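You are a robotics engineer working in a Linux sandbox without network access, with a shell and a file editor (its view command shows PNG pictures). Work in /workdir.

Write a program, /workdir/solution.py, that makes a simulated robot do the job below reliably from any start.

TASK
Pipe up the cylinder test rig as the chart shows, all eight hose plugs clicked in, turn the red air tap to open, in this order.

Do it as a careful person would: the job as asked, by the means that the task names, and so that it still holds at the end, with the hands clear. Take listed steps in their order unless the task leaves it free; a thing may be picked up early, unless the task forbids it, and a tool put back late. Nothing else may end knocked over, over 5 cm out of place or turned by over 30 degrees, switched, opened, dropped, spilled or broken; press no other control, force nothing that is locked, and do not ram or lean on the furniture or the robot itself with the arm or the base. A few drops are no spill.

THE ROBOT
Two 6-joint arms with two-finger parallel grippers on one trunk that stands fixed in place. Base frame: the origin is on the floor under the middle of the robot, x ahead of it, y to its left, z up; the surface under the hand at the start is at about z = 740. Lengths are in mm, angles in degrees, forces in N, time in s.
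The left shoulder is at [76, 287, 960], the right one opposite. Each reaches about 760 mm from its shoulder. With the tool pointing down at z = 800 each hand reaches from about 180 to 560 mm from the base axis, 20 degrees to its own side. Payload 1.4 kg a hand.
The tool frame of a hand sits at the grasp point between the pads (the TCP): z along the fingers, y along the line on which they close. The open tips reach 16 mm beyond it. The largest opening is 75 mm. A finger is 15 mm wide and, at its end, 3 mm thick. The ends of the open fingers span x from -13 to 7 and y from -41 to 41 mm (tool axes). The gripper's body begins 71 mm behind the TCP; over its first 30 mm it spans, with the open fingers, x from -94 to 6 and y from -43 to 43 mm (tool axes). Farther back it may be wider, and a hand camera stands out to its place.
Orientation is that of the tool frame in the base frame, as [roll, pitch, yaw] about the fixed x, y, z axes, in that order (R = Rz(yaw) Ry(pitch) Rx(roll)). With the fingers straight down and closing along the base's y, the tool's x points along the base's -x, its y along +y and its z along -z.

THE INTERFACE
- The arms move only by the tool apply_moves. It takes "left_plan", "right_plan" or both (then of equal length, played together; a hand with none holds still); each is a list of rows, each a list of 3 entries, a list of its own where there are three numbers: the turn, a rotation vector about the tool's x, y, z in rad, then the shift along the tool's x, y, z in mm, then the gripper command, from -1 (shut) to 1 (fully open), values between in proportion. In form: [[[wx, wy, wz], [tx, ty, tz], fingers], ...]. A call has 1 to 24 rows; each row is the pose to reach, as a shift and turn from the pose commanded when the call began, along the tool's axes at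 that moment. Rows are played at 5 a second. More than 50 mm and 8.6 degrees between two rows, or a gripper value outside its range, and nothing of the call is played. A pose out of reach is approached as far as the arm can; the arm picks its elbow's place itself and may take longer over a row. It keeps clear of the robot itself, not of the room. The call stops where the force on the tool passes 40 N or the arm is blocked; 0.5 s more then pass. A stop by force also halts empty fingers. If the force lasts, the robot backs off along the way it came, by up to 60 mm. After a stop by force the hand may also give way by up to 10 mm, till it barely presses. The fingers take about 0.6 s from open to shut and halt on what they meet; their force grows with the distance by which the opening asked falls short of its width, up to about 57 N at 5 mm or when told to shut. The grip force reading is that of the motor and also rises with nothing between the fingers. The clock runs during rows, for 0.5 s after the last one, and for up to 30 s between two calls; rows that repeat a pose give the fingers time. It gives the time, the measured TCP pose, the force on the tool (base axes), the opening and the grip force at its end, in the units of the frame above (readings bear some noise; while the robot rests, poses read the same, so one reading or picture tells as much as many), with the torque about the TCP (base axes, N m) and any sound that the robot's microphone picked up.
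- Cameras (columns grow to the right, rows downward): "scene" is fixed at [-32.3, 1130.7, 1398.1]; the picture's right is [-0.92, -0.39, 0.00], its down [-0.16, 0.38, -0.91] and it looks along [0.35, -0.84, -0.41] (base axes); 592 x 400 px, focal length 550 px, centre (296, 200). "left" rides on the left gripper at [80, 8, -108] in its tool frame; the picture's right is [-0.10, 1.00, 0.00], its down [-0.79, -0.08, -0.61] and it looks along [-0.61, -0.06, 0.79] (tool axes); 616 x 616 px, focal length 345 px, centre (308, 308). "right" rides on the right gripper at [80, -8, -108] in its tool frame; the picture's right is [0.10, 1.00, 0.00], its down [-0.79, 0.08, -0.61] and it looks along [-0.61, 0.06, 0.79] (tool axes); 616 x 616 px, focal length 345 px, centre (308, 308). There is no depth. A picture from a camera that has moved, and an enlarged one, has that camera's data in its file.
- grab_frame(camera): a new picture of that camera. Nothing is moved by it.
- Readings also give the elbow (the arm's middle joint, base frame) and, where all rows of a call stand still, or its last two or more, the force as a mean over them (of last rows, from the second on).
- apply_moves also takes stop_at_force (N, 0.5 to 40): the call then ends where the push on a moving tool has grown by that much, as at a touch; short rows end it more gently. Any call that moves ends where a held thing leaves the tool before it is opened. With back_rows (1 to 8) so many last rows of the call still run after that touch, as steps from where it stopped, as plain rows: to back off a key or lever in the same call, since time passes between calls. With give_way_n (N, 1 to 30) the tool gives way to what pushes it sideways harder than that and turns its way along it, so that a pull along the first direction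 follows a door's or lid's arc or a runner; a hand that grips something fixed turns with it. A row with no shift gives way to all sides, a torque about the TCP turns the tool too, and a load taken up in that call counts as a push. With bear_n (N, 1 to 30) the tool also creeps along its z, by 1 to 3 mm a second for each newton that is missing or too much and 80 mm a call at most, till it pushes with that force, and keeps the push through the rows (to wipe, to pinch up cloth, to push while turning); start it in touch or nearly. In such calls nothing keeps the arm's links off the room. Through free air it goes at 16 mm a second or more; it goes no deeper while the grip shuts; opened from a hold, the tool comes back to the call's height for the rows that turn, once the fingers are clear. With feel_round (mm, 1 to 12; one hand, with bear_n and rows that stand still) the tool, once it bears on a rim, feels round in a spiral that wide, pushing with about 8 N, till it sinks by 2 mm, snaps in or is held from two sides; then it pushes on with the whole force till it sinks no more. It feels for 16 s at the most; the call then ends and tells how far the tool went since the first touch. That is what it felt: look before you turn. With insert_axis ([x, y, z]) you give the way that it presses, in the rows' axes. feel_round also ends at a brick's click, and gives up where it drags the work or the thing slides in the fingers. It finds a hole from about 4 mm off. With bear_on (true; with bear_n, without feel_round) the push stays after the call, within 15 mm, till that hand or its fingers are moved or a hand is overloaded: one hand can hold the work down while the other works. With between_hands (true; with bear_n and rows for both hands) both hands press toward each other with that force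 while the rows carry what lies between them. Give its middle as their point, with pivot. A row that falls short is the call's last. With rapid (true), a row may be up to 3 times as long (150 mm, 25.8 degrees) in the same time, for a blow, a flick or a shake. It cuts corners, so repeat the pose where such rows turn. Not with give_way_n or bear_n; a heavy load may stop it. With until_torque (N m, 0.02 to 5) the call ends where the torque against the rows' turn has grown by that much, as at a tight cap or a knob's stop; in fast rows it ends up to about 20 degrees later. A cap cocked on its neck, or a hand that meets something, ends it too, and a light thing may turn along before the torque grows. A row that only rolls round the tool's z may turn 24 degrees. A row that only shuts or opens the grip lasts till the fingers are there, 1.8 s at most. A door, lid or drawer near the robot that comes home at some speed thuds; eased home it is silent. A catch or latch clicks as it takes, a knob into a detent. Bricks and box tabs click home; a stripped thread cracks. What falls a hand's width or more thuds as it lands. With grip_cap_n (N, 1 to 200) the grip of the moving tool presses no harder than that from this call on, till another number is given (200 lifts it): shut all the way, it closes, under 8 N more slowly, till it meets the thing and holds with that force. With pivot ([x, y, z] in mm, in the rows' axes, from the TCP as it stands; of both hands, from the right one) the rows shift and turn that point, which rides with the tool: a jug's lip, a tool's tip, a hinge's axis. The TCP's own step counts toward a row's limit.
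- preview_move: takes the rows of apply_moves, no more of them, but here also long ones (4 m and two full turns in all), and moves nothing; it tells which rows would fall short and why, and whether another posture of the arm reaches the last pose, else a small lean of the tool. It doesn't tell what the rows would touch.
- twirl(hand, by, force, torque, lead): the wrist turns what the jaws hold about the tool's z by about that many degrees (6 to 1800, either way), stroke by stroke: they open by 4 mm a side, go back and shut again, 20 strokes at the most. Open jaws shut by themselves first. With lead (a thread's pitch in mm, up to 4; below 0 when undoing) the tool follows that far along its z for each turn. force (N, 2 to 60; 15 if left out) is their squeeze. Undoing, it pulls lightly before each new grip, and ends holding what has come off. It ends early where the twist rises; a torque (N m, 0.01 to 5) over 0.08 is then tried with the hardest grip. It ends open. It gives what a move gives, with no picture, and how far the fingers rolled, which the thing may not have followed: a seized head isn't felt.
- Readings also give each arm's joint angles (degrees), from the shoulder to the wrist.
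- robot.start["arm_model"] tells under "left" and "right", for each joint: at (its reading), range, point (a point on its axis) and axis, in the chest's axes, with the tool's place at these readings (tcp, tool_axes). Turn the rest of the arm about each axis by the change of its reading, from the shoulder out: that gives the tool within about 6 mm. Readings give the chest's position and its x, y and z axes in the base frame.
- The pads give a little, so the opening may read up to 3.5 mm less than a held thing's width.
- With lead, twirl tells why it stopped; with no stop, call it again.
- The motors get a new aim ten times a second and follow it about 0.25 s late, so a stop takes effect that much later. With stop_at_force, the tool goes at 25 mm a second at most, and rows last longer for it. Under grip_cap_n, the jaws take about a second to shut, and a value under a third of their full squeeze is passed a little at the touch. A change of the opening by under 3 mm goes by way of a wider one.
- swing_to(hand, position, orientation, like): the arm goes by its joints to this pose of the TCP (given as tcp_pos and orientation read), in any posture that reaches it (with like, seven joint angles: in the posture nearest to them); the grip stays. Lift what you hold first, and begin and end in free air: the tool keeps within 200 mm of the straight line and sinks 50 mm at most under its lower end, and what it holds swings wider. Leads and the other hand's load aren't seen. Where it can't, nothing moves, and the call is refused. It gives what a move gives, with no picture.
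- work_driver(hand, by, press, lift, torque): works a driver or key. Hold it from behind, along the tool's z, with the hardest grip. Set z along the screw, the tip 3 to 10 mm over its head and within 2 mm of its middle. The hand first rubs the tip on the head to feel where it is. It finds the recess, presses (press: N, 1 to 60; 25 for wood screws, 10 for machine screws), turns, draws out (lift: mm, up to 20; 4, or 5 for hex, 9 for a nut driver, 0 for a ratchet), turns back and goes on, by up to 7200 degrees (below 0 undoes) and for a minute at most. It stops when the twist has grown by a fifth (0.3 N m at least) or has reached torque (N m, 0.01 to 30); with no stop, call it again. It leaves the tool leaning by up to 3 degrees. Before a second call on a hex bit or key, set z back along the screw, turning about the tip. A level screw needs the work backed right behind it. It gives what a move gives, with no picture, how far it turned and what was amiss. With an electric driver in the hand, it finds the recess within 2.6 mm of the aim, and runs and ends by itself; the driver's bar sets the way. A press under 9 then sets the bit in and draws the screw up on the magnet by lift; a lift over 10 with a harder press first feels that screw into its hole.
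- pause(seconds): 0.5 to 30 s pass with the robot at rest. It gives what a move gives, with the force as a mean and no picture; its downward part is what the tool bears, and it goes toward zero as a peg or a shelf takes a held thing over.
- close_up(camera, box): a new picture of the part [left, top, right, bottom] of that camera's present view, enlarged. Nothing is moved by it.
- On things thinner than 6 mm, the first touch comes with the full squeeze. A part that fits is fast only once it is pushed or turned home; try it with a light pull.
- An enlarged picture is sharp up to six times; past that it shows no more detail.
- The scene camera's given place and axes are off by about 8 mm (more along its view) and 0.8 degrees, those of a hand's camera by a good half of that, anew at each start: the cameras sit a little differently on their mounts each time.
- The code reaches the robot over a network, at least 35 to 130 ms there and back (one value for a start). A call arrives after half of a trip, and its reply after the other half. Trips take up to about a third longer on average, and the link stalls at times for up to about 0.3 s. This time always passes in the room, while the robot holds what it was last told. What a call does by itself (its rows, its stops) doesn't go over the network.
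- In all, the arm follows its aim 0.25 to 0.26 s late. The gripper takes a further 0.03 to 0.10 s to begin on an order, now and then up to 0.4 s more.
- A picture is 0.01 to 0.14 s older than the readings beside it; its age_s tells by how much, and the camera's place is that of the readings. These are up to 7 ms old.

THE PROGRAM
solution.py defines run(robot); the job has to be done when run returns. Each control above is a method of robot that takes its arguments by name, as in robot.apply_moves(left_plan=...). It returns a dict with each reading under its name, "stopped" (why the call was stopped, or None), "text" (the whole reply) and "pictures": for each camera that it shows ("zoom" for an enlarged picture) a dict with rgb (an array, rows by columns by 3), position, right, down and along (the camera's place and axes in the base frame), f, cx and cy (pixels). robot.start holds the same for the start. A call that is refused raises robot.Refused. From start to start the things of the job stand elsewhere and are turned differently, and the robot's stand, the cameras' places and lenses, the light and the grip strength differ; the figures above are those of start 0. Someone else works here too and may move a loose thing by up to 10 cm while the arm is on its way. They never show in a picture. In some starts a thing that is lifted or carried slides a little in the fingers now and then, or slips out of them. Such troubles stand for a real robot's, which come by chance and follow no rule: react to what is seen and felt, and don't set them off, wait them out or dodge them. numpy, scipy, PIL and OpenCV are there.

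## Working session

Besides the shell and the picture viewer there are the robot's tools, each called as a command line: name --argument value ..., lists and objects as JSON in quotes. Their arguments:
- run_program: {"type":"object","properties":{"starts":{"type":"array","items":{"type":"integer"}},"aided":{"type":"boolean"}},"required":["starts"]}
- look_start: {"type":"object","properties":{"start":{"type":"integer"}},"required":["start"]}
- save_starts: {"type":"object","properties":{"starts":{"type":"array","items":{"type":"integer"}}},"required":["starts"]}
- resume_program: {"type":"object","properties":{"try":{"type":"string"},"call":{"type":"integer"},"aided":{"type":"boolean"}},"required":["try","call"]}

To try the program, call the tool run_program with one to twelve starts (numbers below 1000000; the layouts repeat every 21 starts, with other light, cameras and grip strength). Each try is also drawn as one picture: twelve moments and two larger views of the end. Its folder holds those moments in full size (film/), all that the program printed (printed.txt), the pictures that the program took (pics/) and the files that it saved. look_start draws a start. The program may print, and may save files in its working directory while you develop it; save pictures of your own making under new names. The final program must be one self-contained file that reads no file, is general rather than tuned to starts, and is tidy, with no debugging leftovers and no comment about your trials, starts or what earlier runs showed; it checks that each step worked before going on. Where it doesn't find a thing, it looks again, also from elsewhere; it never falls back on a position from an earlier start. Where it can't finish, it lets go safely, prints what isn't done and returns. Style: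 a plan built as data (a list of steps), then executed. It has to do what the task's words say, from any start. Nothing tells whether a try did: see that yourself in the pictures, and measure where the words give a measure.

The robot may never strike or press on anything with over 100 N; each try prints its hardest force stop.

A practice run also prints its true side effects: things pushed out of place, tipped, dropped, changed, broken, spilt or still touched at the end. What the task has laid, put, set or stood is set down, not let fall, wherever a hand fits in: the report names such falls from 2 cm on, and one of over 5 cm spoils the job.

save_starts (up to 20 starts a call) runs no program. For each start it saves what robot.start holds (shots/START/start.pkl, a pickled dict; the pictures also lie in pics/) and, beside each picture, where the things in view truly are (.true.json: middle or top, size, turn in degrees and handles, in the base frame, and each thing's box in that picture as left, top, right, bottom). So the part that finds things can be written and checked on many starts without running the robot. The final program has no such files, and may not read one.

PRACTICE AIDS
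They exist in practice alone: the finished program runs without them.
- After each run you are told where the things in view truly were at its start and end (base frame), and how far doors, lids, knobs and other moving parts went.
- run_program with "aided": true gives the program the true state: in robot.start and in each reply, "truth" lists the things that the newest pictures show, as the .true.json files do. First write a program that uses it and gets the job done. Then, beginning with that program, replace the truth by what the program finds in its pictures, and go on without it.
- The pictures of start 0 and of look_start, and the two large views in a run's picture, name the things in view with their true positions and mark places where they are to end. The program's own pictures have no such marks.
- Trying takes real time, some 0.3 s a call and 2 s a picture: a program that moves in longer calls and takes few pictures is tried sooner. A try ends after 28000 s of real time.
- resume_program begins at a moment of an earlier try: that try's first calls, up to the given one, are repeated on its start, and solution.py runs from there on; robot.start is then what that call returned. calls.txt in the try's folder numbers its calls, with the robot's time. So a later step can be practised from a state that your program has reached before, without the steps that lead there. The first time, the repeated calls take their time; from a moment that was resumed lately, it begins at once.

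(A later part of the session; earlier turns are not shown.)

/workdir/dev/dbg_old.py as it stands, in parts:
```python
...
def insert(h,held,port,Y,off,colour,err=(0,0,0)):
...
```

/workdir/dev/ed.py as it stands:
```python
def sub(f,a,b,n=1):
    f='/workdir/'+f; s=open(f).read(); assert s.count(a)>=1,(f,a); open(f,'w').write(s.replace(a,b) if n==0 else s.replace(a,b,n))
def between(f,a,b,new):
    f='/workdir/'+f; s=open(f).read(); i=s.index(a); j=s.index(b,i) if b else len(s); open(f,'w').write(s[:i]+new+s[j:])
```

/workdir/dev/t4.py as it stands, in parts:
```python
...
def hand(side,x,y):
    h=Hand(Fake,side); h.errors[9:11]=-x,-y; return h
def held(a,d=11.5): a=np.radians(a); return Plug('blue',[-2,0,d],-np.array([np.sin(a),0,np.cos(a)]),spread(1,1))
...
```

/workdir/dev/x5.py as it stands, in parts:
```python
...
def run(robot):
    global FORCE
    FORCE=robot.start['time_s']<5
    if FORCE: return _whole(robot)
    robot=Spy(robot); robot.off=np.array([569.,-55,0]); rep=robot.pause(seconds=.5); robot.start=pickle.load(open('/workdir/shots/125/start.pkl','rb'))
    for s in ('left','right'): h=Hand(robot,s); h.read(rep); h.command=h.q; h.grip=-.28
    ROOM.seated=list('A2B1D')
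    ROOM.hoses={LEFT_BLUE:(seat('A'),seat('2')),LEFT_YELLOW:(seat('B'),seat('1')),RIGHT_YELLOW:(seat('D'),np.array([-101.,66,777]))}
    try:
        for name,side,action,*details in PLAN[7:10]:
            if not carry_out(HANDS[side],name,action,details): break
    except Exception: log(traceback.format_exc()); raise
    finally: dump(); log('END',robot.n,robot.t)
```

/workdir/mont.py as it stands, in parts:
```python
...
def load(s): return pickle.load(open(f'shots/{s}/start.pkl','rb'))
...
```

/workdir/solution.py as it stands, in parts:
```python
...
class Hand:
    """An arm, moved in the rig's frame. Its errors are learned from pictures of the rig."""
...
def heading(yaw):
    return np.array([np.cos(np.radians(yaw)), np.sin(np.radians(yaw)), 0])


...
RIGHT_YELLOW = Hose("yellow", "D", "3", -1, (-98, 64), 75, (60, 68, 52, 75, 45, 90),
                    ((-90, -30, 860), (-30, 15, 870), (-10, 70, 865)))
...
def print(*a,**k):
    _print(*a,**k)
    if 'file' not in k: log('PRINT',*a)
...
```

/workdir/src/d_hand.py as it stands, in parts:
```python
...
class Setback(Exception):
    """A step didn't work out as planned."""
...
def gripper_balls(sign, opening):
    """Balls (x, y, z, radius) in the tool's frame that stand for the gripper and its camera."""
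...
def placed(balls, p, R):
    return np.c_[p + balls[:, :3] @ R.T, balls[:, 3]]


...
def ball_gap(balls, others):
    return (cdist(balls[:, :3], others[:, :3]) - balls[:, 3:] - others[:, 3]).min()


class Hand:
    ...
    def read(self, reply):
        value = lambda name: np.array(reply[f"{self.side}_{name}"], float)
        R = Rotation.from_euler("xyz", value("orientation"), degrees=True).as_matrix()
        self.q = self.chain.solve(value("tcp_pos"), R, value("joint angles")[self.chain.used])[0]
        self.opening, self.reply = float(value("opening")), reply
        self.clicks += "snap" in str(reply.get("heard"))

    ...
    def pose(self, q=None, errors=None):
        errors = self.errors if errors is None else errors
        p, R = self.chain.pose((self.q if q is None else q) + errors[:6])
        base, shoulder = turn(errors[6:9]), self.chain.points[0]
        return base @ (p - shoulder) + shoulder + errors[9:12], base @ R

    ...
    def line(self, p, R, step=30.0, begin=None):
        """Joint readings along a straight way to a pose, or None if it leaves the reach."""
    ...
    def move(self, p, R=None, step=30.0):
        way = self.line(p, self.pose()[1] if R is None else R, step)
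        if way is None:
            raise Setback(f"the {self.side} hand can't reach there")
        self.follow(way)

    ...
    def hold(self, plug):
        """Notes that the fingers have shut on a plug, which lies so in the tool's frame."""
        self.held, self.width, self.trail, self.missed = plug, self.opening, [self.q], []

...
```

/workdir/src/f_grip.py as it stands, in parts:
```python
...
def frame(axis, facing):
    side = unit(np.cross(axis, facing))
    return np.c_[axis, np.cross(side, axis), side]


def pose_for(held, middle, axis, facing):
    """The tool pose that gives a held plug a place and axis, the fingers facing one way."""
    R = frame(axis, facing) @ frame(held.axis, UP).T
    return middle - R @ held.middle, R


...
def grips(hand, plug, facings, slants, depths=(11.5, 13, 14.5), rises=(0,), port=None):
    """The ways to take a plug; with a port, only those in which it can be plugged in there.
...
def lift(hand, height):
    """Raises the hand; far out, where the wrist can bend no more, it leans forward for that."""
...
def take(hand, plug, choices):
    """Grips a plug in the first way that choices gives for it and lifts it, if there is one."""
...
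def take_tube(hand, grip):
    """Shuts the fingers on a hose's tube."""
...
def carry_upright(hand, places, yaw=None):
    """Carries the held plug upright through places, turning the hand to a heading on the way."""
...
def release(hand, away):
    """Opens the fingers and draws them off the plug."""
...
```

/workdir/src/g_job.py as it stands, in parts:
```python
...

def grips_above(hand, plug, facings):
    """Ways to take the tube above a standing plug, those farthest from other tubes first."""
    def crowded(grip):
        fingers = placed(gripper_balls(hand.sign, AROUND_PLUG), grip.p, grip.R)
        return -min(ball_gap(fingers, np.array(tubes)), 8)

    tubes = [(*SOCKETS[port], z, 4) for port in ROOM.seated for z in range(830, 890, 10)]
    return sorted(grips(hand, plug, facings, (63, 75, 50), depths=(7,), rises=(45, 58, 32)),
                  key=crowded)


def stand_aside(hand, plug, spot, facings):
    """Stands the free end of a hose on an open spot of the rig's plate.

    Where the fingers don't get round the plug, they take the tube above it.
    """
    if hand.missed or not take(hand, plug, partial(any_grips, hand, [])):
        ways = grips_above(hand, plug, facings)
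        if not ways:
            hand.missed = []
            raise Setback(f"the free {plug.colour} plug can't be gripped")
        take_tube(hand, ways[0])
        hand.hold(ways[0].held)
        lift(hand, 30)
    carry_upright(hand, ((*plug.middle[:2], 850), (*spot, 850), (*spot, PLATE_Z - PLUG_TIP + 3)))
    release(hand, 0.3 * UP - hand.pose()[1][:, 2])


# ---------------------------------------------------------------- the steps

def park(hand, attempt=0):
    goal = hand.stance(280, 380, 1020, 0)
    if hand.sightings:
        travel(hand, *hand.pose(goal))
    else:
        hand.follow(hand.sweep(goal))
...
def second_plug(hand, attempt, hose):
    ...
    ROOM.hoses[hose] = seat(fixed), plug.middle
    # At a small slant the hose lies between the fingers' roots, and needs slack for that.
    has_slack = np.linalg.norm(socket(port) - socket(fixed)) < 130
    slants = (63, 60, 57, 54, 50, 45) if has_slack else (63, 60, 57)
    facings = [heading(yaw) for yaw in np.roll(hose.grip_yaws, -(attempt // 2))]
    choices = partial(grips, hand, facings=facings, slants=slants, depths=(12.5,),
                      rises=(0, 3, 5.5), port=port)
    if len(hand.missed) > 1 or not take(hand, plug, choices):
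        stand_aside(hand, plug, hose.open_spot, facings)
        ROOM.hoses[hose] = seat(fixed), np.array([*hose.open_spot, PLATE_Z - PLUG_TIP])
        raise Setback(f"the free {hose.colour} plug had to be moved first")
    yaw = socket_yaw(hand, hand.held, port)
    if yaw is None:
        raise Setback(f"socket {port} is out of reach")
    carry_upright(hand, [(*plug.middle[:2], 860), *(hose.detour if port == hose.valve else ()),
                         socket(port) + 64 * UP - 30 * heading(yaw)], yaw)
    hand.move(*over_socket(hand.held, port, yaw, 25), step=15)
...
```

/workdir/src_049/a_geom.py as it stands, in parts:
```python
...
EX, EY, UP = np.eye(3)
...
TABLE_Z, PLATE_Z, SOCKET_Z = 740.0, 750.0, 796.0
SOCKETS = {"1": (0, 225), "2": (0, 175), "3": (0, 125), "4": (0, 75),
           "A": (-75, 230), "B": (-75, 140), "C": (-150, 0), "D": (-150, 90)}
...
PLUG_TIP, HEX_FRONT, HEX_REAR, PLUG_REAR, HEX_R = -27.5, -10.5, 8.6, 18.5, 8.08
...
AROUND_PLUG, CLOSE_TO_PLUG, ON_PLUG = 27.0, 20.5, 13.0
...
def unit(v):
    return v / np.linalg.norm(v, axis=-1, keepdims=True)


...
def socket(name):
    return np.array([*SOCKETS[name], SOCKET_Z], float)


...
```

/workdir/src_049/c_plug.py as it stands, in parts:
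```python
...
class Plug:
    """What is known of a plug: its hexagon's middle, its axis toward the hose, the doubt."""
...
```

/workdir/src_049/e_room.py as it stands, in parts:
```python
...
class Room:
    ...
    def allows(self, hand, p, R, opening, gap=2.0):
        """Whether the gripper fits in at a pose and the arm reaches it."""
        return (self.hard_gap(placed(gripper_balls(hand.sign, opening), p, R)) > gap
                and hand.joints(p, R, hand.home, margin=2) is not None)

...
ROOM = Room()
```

```bash
cd /workdir; python3 - <<'E'
import sys; sys.path.insert(0,'dev')
from ed import *
f='src/g_job.py'
between(f,'def grips_above(','# ---------------------------------------------------------------- the steps','''def grips_above(hand, plug, facings):
    """Ways to take the tube above a standing plug, those clear of other tubes first."""
    def crowded(grip):
        fingers = placed(gripper_balls(hand.sign, AROUND_PLUG), grip.p, grip.R)
        return -min(ball_gap(fingers, np.array(tubes)), 8)

    tubes = [(*SOCKETS[port], z, 4) for port in ROOM.seated for z in range(830, 890, 10)]
    stem = Plug(plug.colour, plug.middle, unit(plug.axis + UP), plug.doubt)
    return sorted(grips(hand, stem, facings, (63, 75, 50), depths=(7,), rises=(45, 58, 32)),
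                  key=crowded)


def stand_aside(hand, plug, fixed, spot, facings):
    """Stands the free end of a hose that is fixed in a socket on an open spot of the plate.

    Where the fingers don't get round the plug, they take the tube above it. A narrow loop is
    drawn wide for a while, since a hose keeps part of a bend.
    """
    if hand.missed or not take(hand, plug, partial(any_grips, hand, [])):
        ways = grips_above(hand, plug, facings)
        if not ways:
            hand.missed = []
            raise Setback(f"the free {plug.colour} plug can't be gripped")
        take_tube(hand, ways[0])
        hand.hold(ways[0].held)
        lift(hand, 30)
    carry_upright(hand, [(*plug.middle[:2], 850), (*spot, 850)])
    if np.linalg.norm(plug.middle[:2] - SOCKETS[fixed]) < 42 and plug.middle[2] < SOCKET_Z:
        carry_upright(hand, [(*spot + 1.5 * np.subtract(spot, SOCKETS[fixed]), 850)])
        hand.read(hand.robot.pause(seconds=20))
    carry_upright(hand, [(*spot, 850), (*spot, PLATE_Z - PLUG_TIP + 3)])
    release(hand, 0.3 * UP - hand.pose()[1][:, 2])


''')
sub(f,'stand_aside(hand, plug, hose.open_spot, facings)','stand_aside(hand, plug, fixed, hose.open_spot, facings)')
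E
grep -n -A3 "release(hand, 0.3 \* UP - hand.pose" src/g_job.py; grep -n -B1 -A2 "the steps" src/g_job.py; sed -i 's/^wrap(.stand_aside.*/&\nwrap("carry_upright",lambda r,pre,h,*a:log("  carried",at(h)))/' dev/x5.py; sed -i 's/^    robot=Spy(robot); robot.off=np/    global ATTEMPTS; ATTEMPTS=4\n&/' dev/x5.py; ./mk.sh dev/x5.py
```

```text
284:    release(hand, 0.3 * UP - hand.pose()[1][:, 2])
285-
286-
287-# ---------------------------------------------------------------- the steps
286-
287:# ---------------------------------------------------------------- the steps
288-
289-def park(hand, attempt=0):
```

resume_program --try "052_start125" --call 314 --aided true

```text
start 125: the program ran to its end; ended at 664 s after 130 calls; force stops 0; side effects: none; picture: runs/055_start125/film.png
truly, at the start (base frame, mm): yellow air hose middle [546.0, 352.0, 744.0]; yellow hose plug middle [465.0, 404.0, 748.0], turned 74.0 degrees; yellow hose plug middle [451.0, 352.0, 748.0], turned 74.0 degrees; blue air hose middle [437.0, 276.0, 744.0]; blue hose plug middle [345.0, 298.0, 748.0], turned 93.0 degrees; blue hose plug middle [347.0, 244.0, 748.0], turned 93.0 degrees; yellow air hose middle [446.0, -184.0, 744.0]; yellow hose plug middle [376.0, -129.0, 748.0], turned 58.0 degrees; yellow hose plug middle [348.0, -174.0, 748.0], turned 58.0 degrees; blue air hose middle [587.0, -212.0, 744.0]; blue hose plug middle [492.0, -224.0, 748.0], turned 114.0 degrees; blue hose plug middle [514.0, -273.0, 748.0], turned 113.0 degrees; red air tap middle [566.0, -55.0, 796.0], turned to 0.0 degrees (shut 0.0, open -90.0); valve bonnet middle [381.0, -422.0, 767.0], turned 90.0 degrees; valve bonnet middle [444.0, -419.0, 767.0], turned 85.0 degrees
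truly, at the end (base frame, mm): yellow air hose middle [539.0, 125.0, 895.0]; yellow hose plug middle [569.0, 170.0, 806.0], turned 25.0 degrees; yellow hose plug middle [494.0, 85.0, 806.0], turned 131.0 degrees; blue air hose middle [540.0, 148.0, 895.0]; blue hose plug middle [495.0, 175.0, 807.0], turned 28.0 degrees; blue hose plug middle [569.0, 120.0, 806.0], turned 92.0 degrees; yellow air hose middle [451.0, 27.0, 877.0]; yellow hose plug middle [420.0, 35.0, 806.0], turned 147.0 degrees; yellow hose plug middle [447.0, 30.0, 774.0], turned 149.0 degrees; blue air hose middle [465.0, -294.0, 744.0]; blue hose plug middle [375.0, -238.0, 748.0], turned 76.0 degrees; red air tap middle [566.0, -55.0, 796.0], turned to 0.0 degrees (shut 0.0, open -90.0); piping chart middle [734.0, 60.0, 873.0], turned -88.0 degrees; blue t-shirt middle [318.0, 653.0, 766.0], its own corners (two of the hem, then the upper outer ends) [[429.0, 600.0, 742.0], [307.0, 577.0, 742.0], [411.0, 723.0, 751.0], [405.0, 525.0, 741.0]], the middle of its top edge [217.0, 619.0, 743.0], 17% lying open; valve bonnet middle [504.0, -422.0, 767.0], turned 92.0 degrees; valve bonnet middle [568.0, -420.0, 767.0], turned 83.0 degrees
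truly, parts that move: red air tap turns from 0 (shut) to -90 (open) degrees: 0 at the start, 0 to 0 on the way, 0 at the end
yellow hose into 3: the free yellow plug had to be moved first
yellow hose into 3: the fingers don't get round the yellow plug
yellow hose into 3: the free yellow plug isn't to be seen
yellow hose into 3: the free yellow plug had to be moved first
```

```bash
cd /workdir; cut -c1-220 runs/055_start125/log.txt | awk '/STEP yellow hose into 3/{f=1} f' | grep -v "\[\]$"; ls runs/055_start125/pics | grep png | tr '\n' ' '
```

```text
STEP yellow hose into 3 right #20 t487
  travel #22 t492 [-173.6   -8.   876. ][50. 35.  0.] F[-0.  0.  1.] op27.3 cpu0.2
   loose #25 ['[-116.9   90.1  772.2] az-83 t17 s0.58 d[ 6.1  6.1 -2.8] Ty149t16']
   loose #26 ['[-118.8   86.9  777.2] az-101 t27 s0.64 d[4.2 2.9 2.2] Ty149t16', '[-33.9 135.  813.9] az-133 t53 s0.49 d[41.1 -5.   7.9] Ty131t0']
  travel #27 t498 [-119.9    0.1  856.3][95. 40. -0.] F[-1.  1.  0.] op27.3 cpu0.2
   loose #30 ['[-123.3   82.9  777.6] az-60 t23 s0.60 d[-0.3 -1.1  2.6] Ty149t16']
 no grip
 no grip
 tube grip [-121.4   67.2  826.5] [60.  69.  10.1]
  travel #31 t504 [-139.5   30.1  841.5][60. 69. 10.] F[-0.  1.  2.] op27.3 cpu0.3
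 tube taken #34 t508 [-121.1   68.3  823.8][60. 69. 10.] F[ 0. -2.  2.] op4.5 [38.1  0.  27.4] a63.0 b-0.0
  carried #37 t512 [-101.6   57.6  897.7][59. 63. -0.] F[-4. -2. -1.] op4.5
  carried #38 t514 [-27.1  19.9 895. ][59. 63.  0.] F[-5. -1. -2.] op4.5
  carried #41 t538 [-99.8  58.3 832.8][59. 64. -0.] F[ 0. -1.  2.] op4.5
 released #44 t542 [-128.1   12.9  877.9][59. 64. -0.] F[ 2.  2. -4.] op26.6
 stood aside #44 t542 [-128.1   12.9  877.9][59. 64. -0.] F[ 2.  2. -4.] op26.6
PRINT yellow hose into 3: the free yellow plug had to be moved first
  travel #46 t545 [-170.2  -11.4  874.8][50. 35.  0.] F[-1. -2. -2.] op26.6 cpu0.3
   loose #49 ['[-120.3   82.4  771.7] az-63 t18 s0.56 d[ 2.7  3.4 -0.3] Ty148t20']
   loose #50 ['[-119.6   81.7  775.4] az-94 t27 s0.66 d[3.4 2.7 3.4] Ty148t20']
  travel #51 t552 [-119.9   -5.1  854.7][95. 40. -0.] F[-4. -1. -1.] op26.6 cpu0.3
   loose #54 ['[-122.    78.3  773.9] az-53 t25 s0.59 d[ 1.  -0.7  1.9] Ty148t20']
 no grip
  travel #55 t558 [-123.5   57.9  832.9][ 0.  0. 21.] F[-5. -2.  0.] op26.6 cpu0.3
   loose #58 ['[-122.9   88.5  775.1] az-53 t20 s0.63 d[-0.9  0.5  3.1] Ty154t22']
PRINT yellow hose into 3: the fingers don't get round the yellow plug
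 let_go at #63 t565 [-124.2   84.4  789.6][-0.  4. 16.] F[ 0. -0.  0.] op0.0 grip -1.0 missed [array([-124.7,   84.1,  790.2])]
 released #67 t570 [-128.4   67.2  855.1][-0.  3. 15.] F[-1. -0. -2.] op26.9
  travel #68 t576 [-204.4   36.8  868.9][50. 36. -0.] F[ 0. -1.  2.] op26.9 cpu0.7
   loose #71 ['[-106.8  100.1  768. ] az-127 t33 s0.64 d[15.2 11.1 -3. ] Ty149t24', '[-178.1   62.   814.8] az33 t33 s0.52 d[-28.1 -28.    8.8] Ty147t1', '[-139.3   84.2  781.3] az-40 t45 s0.49 d[-17.3  -4.8  10.3] Ty149
  travel #72 t582 [-107.   -14.5  858.2][95. 40.  0.] F[-4. -0.  0.] op26.9 cpu0.3
   loose #78 ['[-124.9  104.5  766.9] az-47 t31 s0.56 d[-2.9 15.5 -4.1] Ty149t24', '[-78.2  83.  809.8] az-55 t5 s0.49 d[ -3.2 -57.    3.8] Ty131t0']
  travel #79 t588 [-140.9    2.9  943.1][75. 15.  0.] F[ 0.  0. -1.] op26.9 cpu0.2
   loose #86 ['[-122.8   90.7  772.5] az-47 t24 s0.58 d[-0.8  1.7  1.5] Ty149t24']
  travel #87 t595 [-231.5   62.3  887.3][20. 35. -0.] F[3. 3. 0.] op26.9 cpu0.2
   loose #93 ['[-136.2   90.2  781. ] az-55 t39 s0.52 d[-14.2   1.2  10. ] Ty149t24']
  travel #94 t602 [-160.1  -23.7  828.2][69. 55.  0.] F[-0.  0.  2.] op26.9 cpu0.3
   loose #100 ['[-108.3  112.5  784.1] az4 t25 s0.54 d[13.7 23.5 13.1] Ty149t24', '[-37.7 112.3 799.6] az67 t14 s0.48 d[ 37.3 -27.7  -6.4] Ty131t0']
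PRINT yellow hose into 3: the free yellow plug isn't to be seen
 let_go at #100 t602 [-160.2  -23.6  828.2][69. 55.  0.] F[0. 0. 1.] op26.9 grip -0.28 missed [array([-124.7,   84.1,  790.2])]
  travel #102 t608 [-194.7    2.5  873.6][50. 35. -0.] F[ 0. -1. -3.] op26.9 cpu0.3
   loose #105 ['[-112.4   98.4  767.6] az-85 t22 s0.53 d[ 9.6  9.4 -3.4] Ty149t24']
   loose #106 ['[-117.8   89.7  776.7] az-110 t33 s0.62 d[4.2 0.7 5.7] Ty149t24']
  travel #107 t614 [-119.3    2.2  855.6][95. 40.  0.] F[-3. -2.  0.] op26.9 cpu0.2
   loose #111 ['[-122.5   86.8  772.1] az-44 t24 s0.70 d[-0.5 -2.2  1.1] Ty149t24']
  travel #112 t619 [-148.1    9.2  926.5][75. 15.  0.] F[5. 3. 1.] op26.9 cpu0.3
   loose #115 ['[-123.1   88.6  772.7] az-46 t22 s0.60 d[-1.1 -0.4  1.7] Ty149t24']
 no grip
 tube grip [-118.6   74.5  821.9] [68.  67.7 10. ]
  travel #116 t626 [-133.6   33.5  837.6][68. 68. 10.] F[-2. -1.  2.] op26.9 cpu0.3
 tube taken #119 t630 [-116.4   75.6  821.4][68. 68. 10.] F[-0. -1.  1.] op4.5 [38.1  0.  27.4] a63.0 b-0.0
  carried #122 t633 [-101.1   57.6  898.8][67. 63. -0.] F[-3. -0.  0.] op4.5
  carried #123 t635 [-25.8  22.3 891.5][68. 63.  1.] F[-4. -1. -1.] op4.5
  carried #126 t659 [-97.2  57.9 833.2][67. 64. -1.] F[-1. -0.  0.] op4.5
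 released #129 t663 [-117.5    8.8  877.4][67. 64. -1.] F[ 3.  2. -2.] op26.6
 stood aside #129 t663 [-117.5    8.8  877.4][67. 64. -1.] F[ 3.  2. -2.] op26.6
PRINT yellow hose into 3: the free yellow plug had to be moved first
END 130 663.7
361_right.png 364_right.png 368_right.png 371_right.png 375_right.png 378_right.png 382_right.png 383_zoom.png 384_zoom.png 387_right.png 388_zoom.png 408_right.png 409_zoom.png 410_zoom.png 413_right.png 414_zoom.png 417_right.png 418_zoom.png 431_right.png 432_zoom.png 435_right.png 436_zoom.png 437_zoom.png 438_zoom.png 439_zoom.png 443_right.png 444_zoom.png 445_zoom.png 446_zoom.png 447_zoom.png 451_right.png 452_zoom.png 453_zoom.png 454_zoom.png 455_zoom.png 458_right.png 459_zoom.png 460_zoom.png 461_zoom.png 462_zoom.png 466_right.png 467_zoom.png 468_zoom.png 471_right.png 472_zoom.png 473_zoom.png 476_right.png 477_zoom.png 
```

```bash
cd /workdir; python3 - <<'E'
import sys; sys.path.insert(0,'dev')
from ed import *
f='src/g_job.py'
between(f,'def stand_aside(','# ---------------------------------------------------------------- the steps','''def bend_open(hand, place, outward):
    """Holds a hose's free end at a place for a while, pointing outward; it keeps part of that."""
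    p, R = hand.pose()
    facing = R @ frame(hand.held.axis, UP)[:, 1]
    for slope in (1.4, 1.0, 0.6, 0.3):
        pose = pose_for(hand.held, place, unit(UP - slope * outward), facing)
        if ROOM.allows(hand, *pose, ON_PLUG) and hand.line(*pose):
            hand.move(*pose, step=20)
            hand.robot.pause(seconds=10)
            return hand.move(p, R, step=20)


def stand_aside(hand, plug, fixed, spot, facings):
    """Stands the free end of a hose that is fixed in a socket on an open spot of the plate.

    Where the fingers don't get round the plug, they take the tube above it.
    """
    if hand.missed or not take(hand, plug, partial(any_grips, hand, [])):
        ways = grips_above(hand, plug, facings)
        if not ways:
            hand.missed = []
            raise Setback(f"the free {plug.colour} plug can't be gripped")
        take_tube(hand, ways[0])
        hand.hold(ways[0].held)
        lift(hand, 30)
    narrow = np.linalg.norm(plug.middle - socket(fixed) + 20 * UP) < 40
    outward = unit(np.r_[np.subtract(spot, SOCKETS[fixed]), 0])
    x, y = spot + 25 * narrow * outward[:2]
    carry_upright(hand, [(*plug.middle[:2], 850), (x, y, 850)])
    if narrow:
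        bend_open(hand, [x, y, 855] + 70 * outward, outward)
    carry_upright(hand, [(x, y, PLATE_Z - PLUG_TIP + 3)])
    release(hand, 0.3 * UP - hand.pose()[1][:, 2])


''')
E
sed -i 's/^wrap(.stand_aside.*/&\nwrap("move",lambda r,pre,h,*a,**k:log("   moved",at(h),true_plug(h.robot,"yellow",h.pose()[0])["c"]) if h.held and k.get("step")==20 else None,cls=Hand)/' dev/x5.py; ./mk.sh dev/x5.py
```

```text
(no output)
```

resume_program --try "052_start125" --call 314 --aided true

```text
start 125: the program ran to its end; ended at 649 s after 128 calls; force stops 0; side effects: tr yellow hose is still touched; picture: runs/056_start125/film.png
truly, at the start (base frame, mm): yellow air hose middle [546.0, 352.0, 744.0]; yellow hose plug middle [465.0, 404.0, 748.0], turned 74.0 degrees; yellow hose plug middle [451.0, 352.0, 748.0], turned 74.0 degrees; blue air hose middle [437.0, 276.0, 744.0]; blue hose plug middle [345.0, 298.0, 748.0], turned 93.0 degrees; blue hose plug middle [347.0, 244.0, 748.0], turned 93.0 degrees; yellow air hose middle [446.0, -184.0, 744.0]; yellow hose plug middle [376.0, -129.0, 748.0], turned 58.0 degrees; yellow hose plug middle [348.0, -174.0, 748.0], turned 58.0 degrees; blue air hose middle [587.0, -212.0, 744.0]; blue hose plug middle [492.0, -224.0, 748.0], turned 114.0 degrees; blue hose plug middle [514.0, -273.0, 748.0], turned 113.0 degrees; red air tap middle [566.0, -55.0, 796.0], turned to 0.0 degrees (shut 0.0, open -90.0); valve bonnet middle [381.0, -422.0, 767.0], turned 90.0 degrees; valve bonnet middle [444.0, -419.0, 767.0], turned 85.0 degrees
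truly, at the end (base frame, mm): yellow air hose middle [539.0, 125.0, 895.0]; yellow hose plug middle [569.0, 170.0, 806.0], turned 25.0 degrees; yellow hose plug middle [494.0, 85.0, 806.0], turned 131.0 degrees; blue air hose middle [540.0, 148.0, 895.0]; blue hose plug middle [495.0, 175.0, 807.0], turned 28.0 degrees; blue hose plug middle [569.0, 120.0, 806.0], turned 92.0 degrees; yellow air hose middle [441.0, 35.0, 878.0]; yellow hose plug middle [419.0, 35.0, 806.0], turned 147.0 degrees; yellow hose plug middle [446.0, 36.0, 772.0], turned 152.0 degrees; blue air hose middle [465.0, -294.0, 744.0]; blue hose plug middle [375.0, -238.0, 748.0], turned 76.0 degrees; red air tap middle [566.0, -55.0, 796.0], turned to 0.0 degrees (shut 0.0, open -90.0); piping chart middle [734.0, 60.0, 873.0], turned -88.0 degrees; blue t-shirt middle [318.0, 653.0, 766.0], its own corners (two of the hem, then the upper outer ends) [[429.0, 600.0, 742.0], [307.0, 577.0, 742.0], [411.0, 723.0, 751.0], [405.0, 525.0, 741.0]], the middle of its top edge [217.0, 619.0, 743.0], 17% lying open; valve bonnet middle [504.0, -422.0, 767.0], turned 92.0 degrees
truly, parts that move: red air tap turns from 0 (shut) to -90 (open) degrees: 0 at the start, 0 to 0 on the way, 0 at the end
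yellow hose into 3: the free yellow plug had to be moved first
yellow hose into 3: the free yellow plug had to be moved first
yellow hose into 3: the free yellow plug isn't to be seen
yellow hose into 3: the fingers don't get round the yellow plug
```

```bash
cd /workdir; cut -c1-200 runs/056_start125/log.txt | awk '/STEP yellow hose into 3/{f=1} f' | grep -v "\[\]$" | grep -v travel
```

```text
STEP yellow hose into 3 right #19 t486
   loose #24 ['[-116.4   90.7  772. ] az-84 t17 s0.59 d[ 6.6  6.7 -3. ] Ty149t16']
   loose #25 ['[-120.3   85.1  776.9] az-93 t21 s0.64 d[2.7 1.1 1.9] Ty149t16', '[-38.5 130.1 814.7] az-133 t60 s0.52 d[36.5 -9.9  8.7] Ty131t0']
   loose #29 ['[-123.3   82.6  777.4] az-58 t22 s0.61 d[-0.3 -1.4  2.4] Ty149t16']
 no grip
 no grip
 tube grip [-121.4   67.6  826.5] [60.  68.4  9.7]
 tube taken #34 t508 [-121.    68.3  823.1][60. 68. 10.] F[ 1. -0.  2.] op4.5 [38.1  0.  27.4] a63.0 b-0.0
   moved #36 t511 [-126.9   73.2  893.5][59. 62.  0.] F[-1. -1. -3.] op4.5 [-123.   79.  842.]
   moved #37 t512 [-81.6  47.4 896.7][59. 63.  0.] F[-1.  0. -1.] op4.5 [-79.  57. 845.]
  carried #37 t512 [-81.6  47.4 896.7][59. 63.  0.] F[-1.  0. -1.] op4.5
   moved #38 t516 [-48.4  34.2 884.2][ 59.  76. -54.] F[ 0. -1.  0.] op4.9 [ -9.  24. 851.]
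   moved #40 t530 [-81.3  45.5 895.1][60. 63. -1.] F[-6. -2. -1.] op4.5 [-79.  54. 844.]
   moved #41 t532 [-77.7  47.2 830. ][60. 63.  0.] F[-0. -0.  2.] op4.5 [-76.  57. 780.]
  carried #41 t532 [-77.7  47.2 830. ][60. 63.  0.] F[-0. -0.  2.] op4.5
 released #44 t536 [-102.4    1.5  876.7][59. 64. -0.] F[ 3.  2. -1.] op26.6
 stood aside #44 t536 [-102.4    1.5  876.7][59. 64. -0.] F[ 3.  2. -1.] op26.6
PRINT yellow hose into 3: the free yellow plug had to be moved first
   loose #49 ['[-119.8   93.6  770.5] az-72 t17 s0.55 d[ 3.2  5.6 -1.5] Ty151t18']
   loose #50 ['[-125.7   81.1  783.8] az-109 t36 s0.60 d[-2.7 -6.9 11.8] Ty151t18', '[-78.8 228.7 791.4] az117 t32 s0.56 d[-78.8   3.7 -14.6] Ty25t1', '[-166.6   61.2  808.6] az17 t4 s0.48 d[-16.6 -28
   loose #57 ['[-123.3   85.3  772.7] az-46 t18 s0.70 d[-0.3 -2.7  0.7] Ty151t18']
   loose #61 ['[-124.6   87.4  772.9] az-37 t16 s0.60 d[-1.6 -0.6  0.9] Ty151t18']
 no grip
 no grip
 tube grip [-118.6   75.7  822.6] [90.  67.9  6.4]
 tube taken #66 t561 [-118.4   75.6  819. ][90. 68.  6.] F[0. 0. 1.] op4.5 [38.1  0.  27.4] a63.0 b-0.0
   moved #68 t563 [-123.5   78.2  893.2][89. 63.  0.] F[-0.  0. -2.] op4.5 [-123.   85.  844.]
   moved #69 t565 [-76.   46.  898.3][89. 63. -0.] F[-5.  0. -1.] op4.5 [-77.  55. 849.]
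  carried #69 t565 [-76.   46.  898.3][89. 63. -0.] F[-5.  0. -1.] op4.5
   moved #70 t568 [-50.4  33.6 886.6][ 89.  56. -51.] F[-1. -2.  3.] op4.5 [-14.  24. 854.]
   moved #72 t583 [-73.3  44.5 893.5][90. 62. -1.] F[1. 0. 0.] op4.5 [-73.  54. 845.]
   moved #73 t584 [-74.3  46.2 831.8][89. 63. -0.] F[-0.  1.  2.] op4.5 [-74.  56. 783.]
  carried #73 t584 [-74.3  46.2 831.8][89. 63. -0.] F[-0.  1.  2.] op4.5
 released #76 t588 [-72.5  -7.2 880. ][89. 63. -1.] F[-3.  0. -2.] op27.6
 stood aside #76 t588 [-72.5  -7.2 880. ][89. 63. -1.] F[-3.  0. -2.] op27.6
PRINT yellow hose into 3: the free yellow plug had to be moved first
   loose #81 ['[-110.9   96.9  773.4] az-129 t35 s0.62 d[12.1  6.9  1.4] Ty150t19']
   loose #86 ['[-126.6  112.1  763.4] az-46 t26 s0.55 d[-3.6 22.1 -8.6] Ty150t19', '[-80.1 159.8 811.6] az26 t15 s0.50 d[-5.1 19.8  5.6] Ty131t0']
   loose #93 ['[-124.2   88.6  774.4] az-43 t17 s0.63 d[-1.2 -1.4  2.4] Ty150t19']
   loose #100 ['[-141.1   88.1  784.8] az-64 t32 s0.53 d[  8.9  -1.9 -21.2] Ty147t1']
   loose #107 ['[-110.   109.9  783.2] az-113 t75 s0.55 d[13.  19.9 11.2] Ty150t19', '[-126.8   72.4  772.2] az19 t11 s0.51 d[ -3.8 -17.6   0.2] Ty150t19', '[-189.4  208.9  817.9] az-18 t75 s0.49 d[-3
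PRINT yellow hose into 3: the free yellow plug isn't to be seen
   loose #112 ['[-118.7   95.   772.4] az-32 t14 s0.50 d[4.3 5.  0.4] Ty150t19']
   loose #113 ['[-124.8   83.5  782.8] az-108 t36 s0.62 d[-1.8 -6.5 10.8] Ty150t19']
   loose #117 ['[-122.    85.6  775.7] az-63 t26 s0.59 d[ 1.  -4.4  3.7] Ty150t19']
 no grip
PRINT yellow hose into 3: the fingers don't get round the yellow plug
 let_go at #124 t644 [-123.8   79.2  791.4][ 0.  4. 23.] F[-4. -3.  0.] op0.0 grip -1.0 missed [array([-123.9,   79.4,  790.2])]
 released #128 t649 [-129.6   56.9  856.1][-1.  4. 23.] F[-1.  1. -1.] op26.9
END 128 648.6
```

```bash
cd /workdir; cat > /tmp/t9.py <<'E'
exec(open('/workdir/solution.py').read().split('# ---- dev helpers')[0])
import pickle
class R_: pass
S=pickle.load(open('/workdir/shots/125/start.pkl','rb')); r=R_(); r.start=S
h=Hand(r,'right'); h.errors[9:11]=-569,55; ROOM.seated=list('A2B1D'); hose=RIGHT_YELLOW
F=[heading(y) for y in hose.grip_yaws]
for tilt,az in ((0,0),(12,180),(12,0),(12,-90),(22,180),(15,-50),(15,-130)):
  print('tilt',tilt,az)
  for y in (105,95,85):
    row=[]
    for x in (-64,-61,-58):
        ax=unit(UP+np.tan(np.radians(tilt))*heading(az))
        g=next(grips(h,Plug('yellow',[x,y,777],ax,None),F,(63,60,57),depths=(12.5,),rises=(0,3,5.5,8),port='3'),None)
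        row.append('         .' if g is None else '%3.0f/%2.0f/%3.1f'%(np.degrees(np.arctan2(g.facing[1],g.facing[0])),np.degrees(np.arccos(-g.held.axis[2])),np.linalg.norm(g.held.middle-[-2,0,12.5])))
    print(str(y).rjust(4),*row)
E
time python3 /tmp/t9.py
```

```text
tilt 0 0
 105  75/63/8.0  75/63/8.0  75/63/8.0
  95  60/63/8.0  60/63/8.0  60/63/8.0
  85  60/63/8.0  60/63/8.0  60/63/8.0
tilt 12 180
 105          .          .          .
  95          .          .          .
  85          .          .          .
tilt 12 0
 105  60/63/5.5  60/63/5.5  60/63/5.5
  95  60/63/5.5  60/63/5.5  60/63/5.5
  85  60/63/5.5  60/63/5.5  60/63/5.5
tilt 12 -90
 105          .          .          .
  95          .          .          .
  85          .          .          .
tilt 22 180
 105          .          .          .
  95          .          .          .
  85          .          .          .
tilt 15 -50
 105          .          .          .
  95  68/57/5.5  68/57/5.5  68/57/5.5
  85  60/57/5.5  60/57/5.5  60/57/5.5
tilt 15 -130
 105          .          .          .
  95          .          .          .
  85          .          .          .
real	0m4.804s
user	0m4.854s
sys	0m0.076s
```

```bash
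cd /workdir && ls && wc -l src/*.py && diff -r src src_049 | head -300
```

```text
__pycache__
crop.py
dev
final.sh
final_044.py
final_049.py
lg.sh
mk.sh
mm.py
mont.py
pic.py
pics
runs
shots
solution.py
src
src_017
src_020
src_023
src_031
src_038
src_039
src_043
src_049
start0
tr.py
view
  114 src/a_geom.py
  187 src/b_view.py
  245 src/c_plug.py
  323 src/d_hand.py
   98 src/e_room.py
  272 src/f_grip.py
  487 src/g_job.py
   68 src/h_plan.py
 1794 total
diff -r src/d_hand.py src_049/d_hand.py
85,86c85
<         self.gains = np.ones(3)
<         self.hold(None)
---
>         self.gains, self.held, self.trail, self.missed = np.ones(3), None, [], []
289,292d287
<     def hold(self, plug):
<         """Notes that the fingers have shut on a plug, which lies so in the tool's frame."""
<         self.held, self.width, self.trail, self.missed = plug, self.opening, [self.q], []
< 
294c289
<         return bool(self.held) and self.opening > 0.68 * self.width
---
>         return bool(self.held) and self.opening > ON_PLUG - 4
diff -r src/f_grip.py src_049/f_grip.py
137a138
>     hand.missed = []
139,140c140,142
<     hand.hold(Plug(plug.colour, found.middle * [1, 0, 1], unit(found.axis * [1, 0, 1]),
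<                    grip.held.doubt))
---
>     hand.held = Plug(plug.colour, found.middle * [1, 0, 1], unit(found.axis * [1, 0, 1]),
>                      grip.held.doubt)
>     hand.trail = [hand.q]
143,154d144
< 
< 
< def take_tube(hand, grip):
<     """Shuts the fingers on a hose's tube."""
<     hand.set_fingers(AROUND_PLUG)
<     travel(hand, grip.p + grip.way_in, grip.R)
<     hand.move(grip.p, grip.R, step=10)
<     hand.settle(grip.p - 3 * UP, grip.R, tries=2)
<     hand.set_fingers(0)
<     if hand.opening < 1.5:
<         hand.missed.append((grip.p, grip.R))
<         raise Setback("the fingers don't get round the tube")
diff -r src/g_job.py src_049/g_job.py
212c212,219
<     take_tube(hand, grip)
---
>     hand.set_fingers(AROUND_PLUG)
>     travel(hand, grip.p + grip.way_in, grip.R)
>     hand.move(grip.p, grip.R, step=10)
>     hand.settle(grip.p - 3 * UP, grip.R, tries=2)
>     hand.set_fingers(0)
>     if hand.opening < 1.5:
>         hand.missed.append((grip.p, grip.R))
>         raise Setback("the fingers don't get round the tube")
253,296c260,264
< def grips_above(hand, plug, facings):
<     """Ways to take the tube above a standing plug, those clear of other tubes first."""
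<     def crowded(grip):
<         fingers = placed(gripper_balls(hand.sign, AROUND_PLUG), grip.p, grip.R)
<         return -min(ball_gap(fingers, np.array(tubes)), 8)
< 
<     tubes = [(*SOCKETS[port], z, 4) for port in ROOM.seated for z in range(830, 890, 10)]
<     stem = Plug(plug.colour, plug.middle, unit(plug.axis + UP), plug.doubt)
<     return sorted(grips(hand, stem, facings, (63, 75, 50), depths=(7,), rises=(45, 58, 32)),
<                   key=crowded)
< 
< 
< def bend_open(hand, place, outward):
<     """Holds a hose's free end at a place for a while, pointing outward; it keeps part of that."""
<     p, R = hand.pose()
<     facing = R @ frame(hand.held.axis, UP)[:, 1]
<     for slope in (1.4, 1.0, 0.6, 0.3):
<         pose = pose_for(hand.held, place, unit(UP - slope * outward), facing)
<         if ROOM.allows(hand, *pose, ON_PLUG) and hand.line(*pose):
<             hand.move(*pose, step=20)
<             hand.robot.pause(seconds=10)
<             return hand.move(p, R, step=20)
< 
< 
< def stand_aside(hand, plug, fixed, spot, facings):
<     """Stands the free end of a hose that is fixed in a socket on an open spot of the plate.
< 
<     Where the fingers don't get round the plug, they take the tube above it.
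<     """
<     if hand.missed or not take(hand, plug, partial(any_grips, hand, [])):
<         ways = grips_above(hand, plug, facings)
<         if not ways:
<             hand.missed = []
<             raise Setback(f"the free {plug.colour} plug can't be gripped")
<         take_tube(hand, ways[0])
<         hand.hold(ways[0].held)
<         lift(hand, 30)
<     narrow = np.linalg.norm(plug.middle - socket(fixed) + 20 * UP) < 40
<     outward = unit(np.r_[np.subtract(spot, SOCKETS[fixed]), 0])
<     x, y = spot + 25 * narrow * outward[:2]
<     carry_upright(hand, [(*plug.middle[:2], 850), (x, y, 850)])
<     if narrow:
<         bend_open(hand, [x, y, 855] + 70 * outward, outward)
<     carry_upright(hand, [(x, y, PLATE_Z - PLUG_TIP + 3)])
---
> def stand_aside(hand, plug, spot):
>     """Stands the free end of a hose on an open spot of the rig's plate."""
>     if not take(hand, plug, partial(any_grips, hand, [])):
>         raise Setback(f"the free {plug.colour} plug can't be gripped")
>     carry_upright(hand, ((*plug.middle[:2], 850), (*spot, 850), (*spot, PLATE_Z - PLUG_TIP + 3)))
405c373
<     plug = next(pin_down(hand, [(near, 130), (far, 280)][attempt % 3 // 2:], hose.look_yaw), None)
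---
>     plug = next(pin_down(hand, [(near, 130), (far, 280)][attempt % 2:], hose.look_yaw), None)
413,416c381,383
<     choices = partial(grips, hand, facings=facings, slants=slants, depths=(12.5,),
<                       rises=(0, 3, 5.5), port=port)
<     if len(hand.missed) > 1 or not take(hand, plug, choices):
<         stand_aside(hand, plug, fixed, hose.open_spot, facings)
---
>     if not take(hand, plug, partial(grips, hand, facings=facings, slants=slants, depths=(12.5,),
>                                     rises=(0, 3, 5.5), port=port)):
>         stand_aside(hand, plug, hose.open_spot)
```

```bash
cd /workdir && cat final.sh mk.sh dev/x5.py && ls runs | tail -20
```

```text
#!/bin/bash
cd /workdir
python3 - <<'PY'
import glob
parts=[open(f).read().strip('\n') for f in sorted(glob.glob('src/[a-y]_*.py'))]
open('solution.py','w').write('\n\n\n'.join(parts)+'\n')
PY
python3 -m py_compile solution.py; awk 'length>100{print FILENAME": "FNR": "length}' solution.py
python3 -m pyflakes solution.py 2>/dev/null; grep -n -i -E 'open\(|pickle|truth|trial[^ ,.)]|debug' solution.py; wc -l solution.py; md5sum solution.py
#!/bin/bash
cd /workdir; for f in src/[a-y]_*.py; do cat $f; echo; echo; done > solution.py; cat dev/dbg.py "$@" >> solution.py; python3 -m py_compile solution.py
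wrap('take_tube',lambda r,pre,h,g:log(' tube taken',at(h),hs(g.held)),lambda h,g:log(' tube grip',g.p,yl(g.R)))
wrap('stand_aside',lambda r,pre,h,*a:log(' stood aside',at(h)))
wrap("move",lambda r,pre,h,*a,**k:log("   moved",at(h),true_plug(h.robot,"yellow",h.pose()[0])["c"]) if h.held and k.get("step")==20 else None,cls=Hand)
wrap("carry_upright",lambda r,pre,h,*a:log("  carried",at(h)))
FORCED=set()
_pd=pin_down
def pin_down(h,priors,yaw):
    if h.robot.n>900: raise RuntimeError('too long')
    key=len(ROOM.seated)
    if FORCE and key%2 and key not in FORCED:
        FORCED.add(key); h.missed=[(np.zeros(3),np.eye(3))]*2; log('  INJECT missed')
    return _pd(h,priors,yaw)
_whole=run
def run(robot):
    global FORCE
    FORCE=robot.start['time_s']<5
    if FORCE: return _whole(robot)
    global ATTEMPTS; ATTEMPTS=4
    robot=Spy(robot); robot.off=np.array([569.,-55,0]); rep=robot.pause(seconds=.5); robot.start=pickle.load(open('/workdir/shots/125/start.pkl','rb'))
    for s in ('left','right'): h=Hand(robot,s); h.read(rep); h.command=h.q; h.grip=-.28
    ROOM.seated=list('A2B1D')
    ROOM.hoses={LEFT_BLUE:(seat('A'),seat('2')),LEFT_YELLOW:(seat('B'),seat('1')),RIGHT_YELLOW:(seat('D'),np.array([-101.,66,777]))}
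    try:
        for name,side,action,*details in PLAN[7:10]:
            if not carry_out(HANDS[side],name,action,details): break
    except Exception: log(traceback.format_exc()); raise
    finally: dump(); log('END',robot.n,robot.t)
048_start107
048_start110
048_start114
048_start118
048_start121
052_start110
052_start122
052_start123
052_start124
052_start125
052_start132
052_start133
052_start135
052_start137
052_start139
052_start220
052_start255
054_start125
055_start125
056_start125
```

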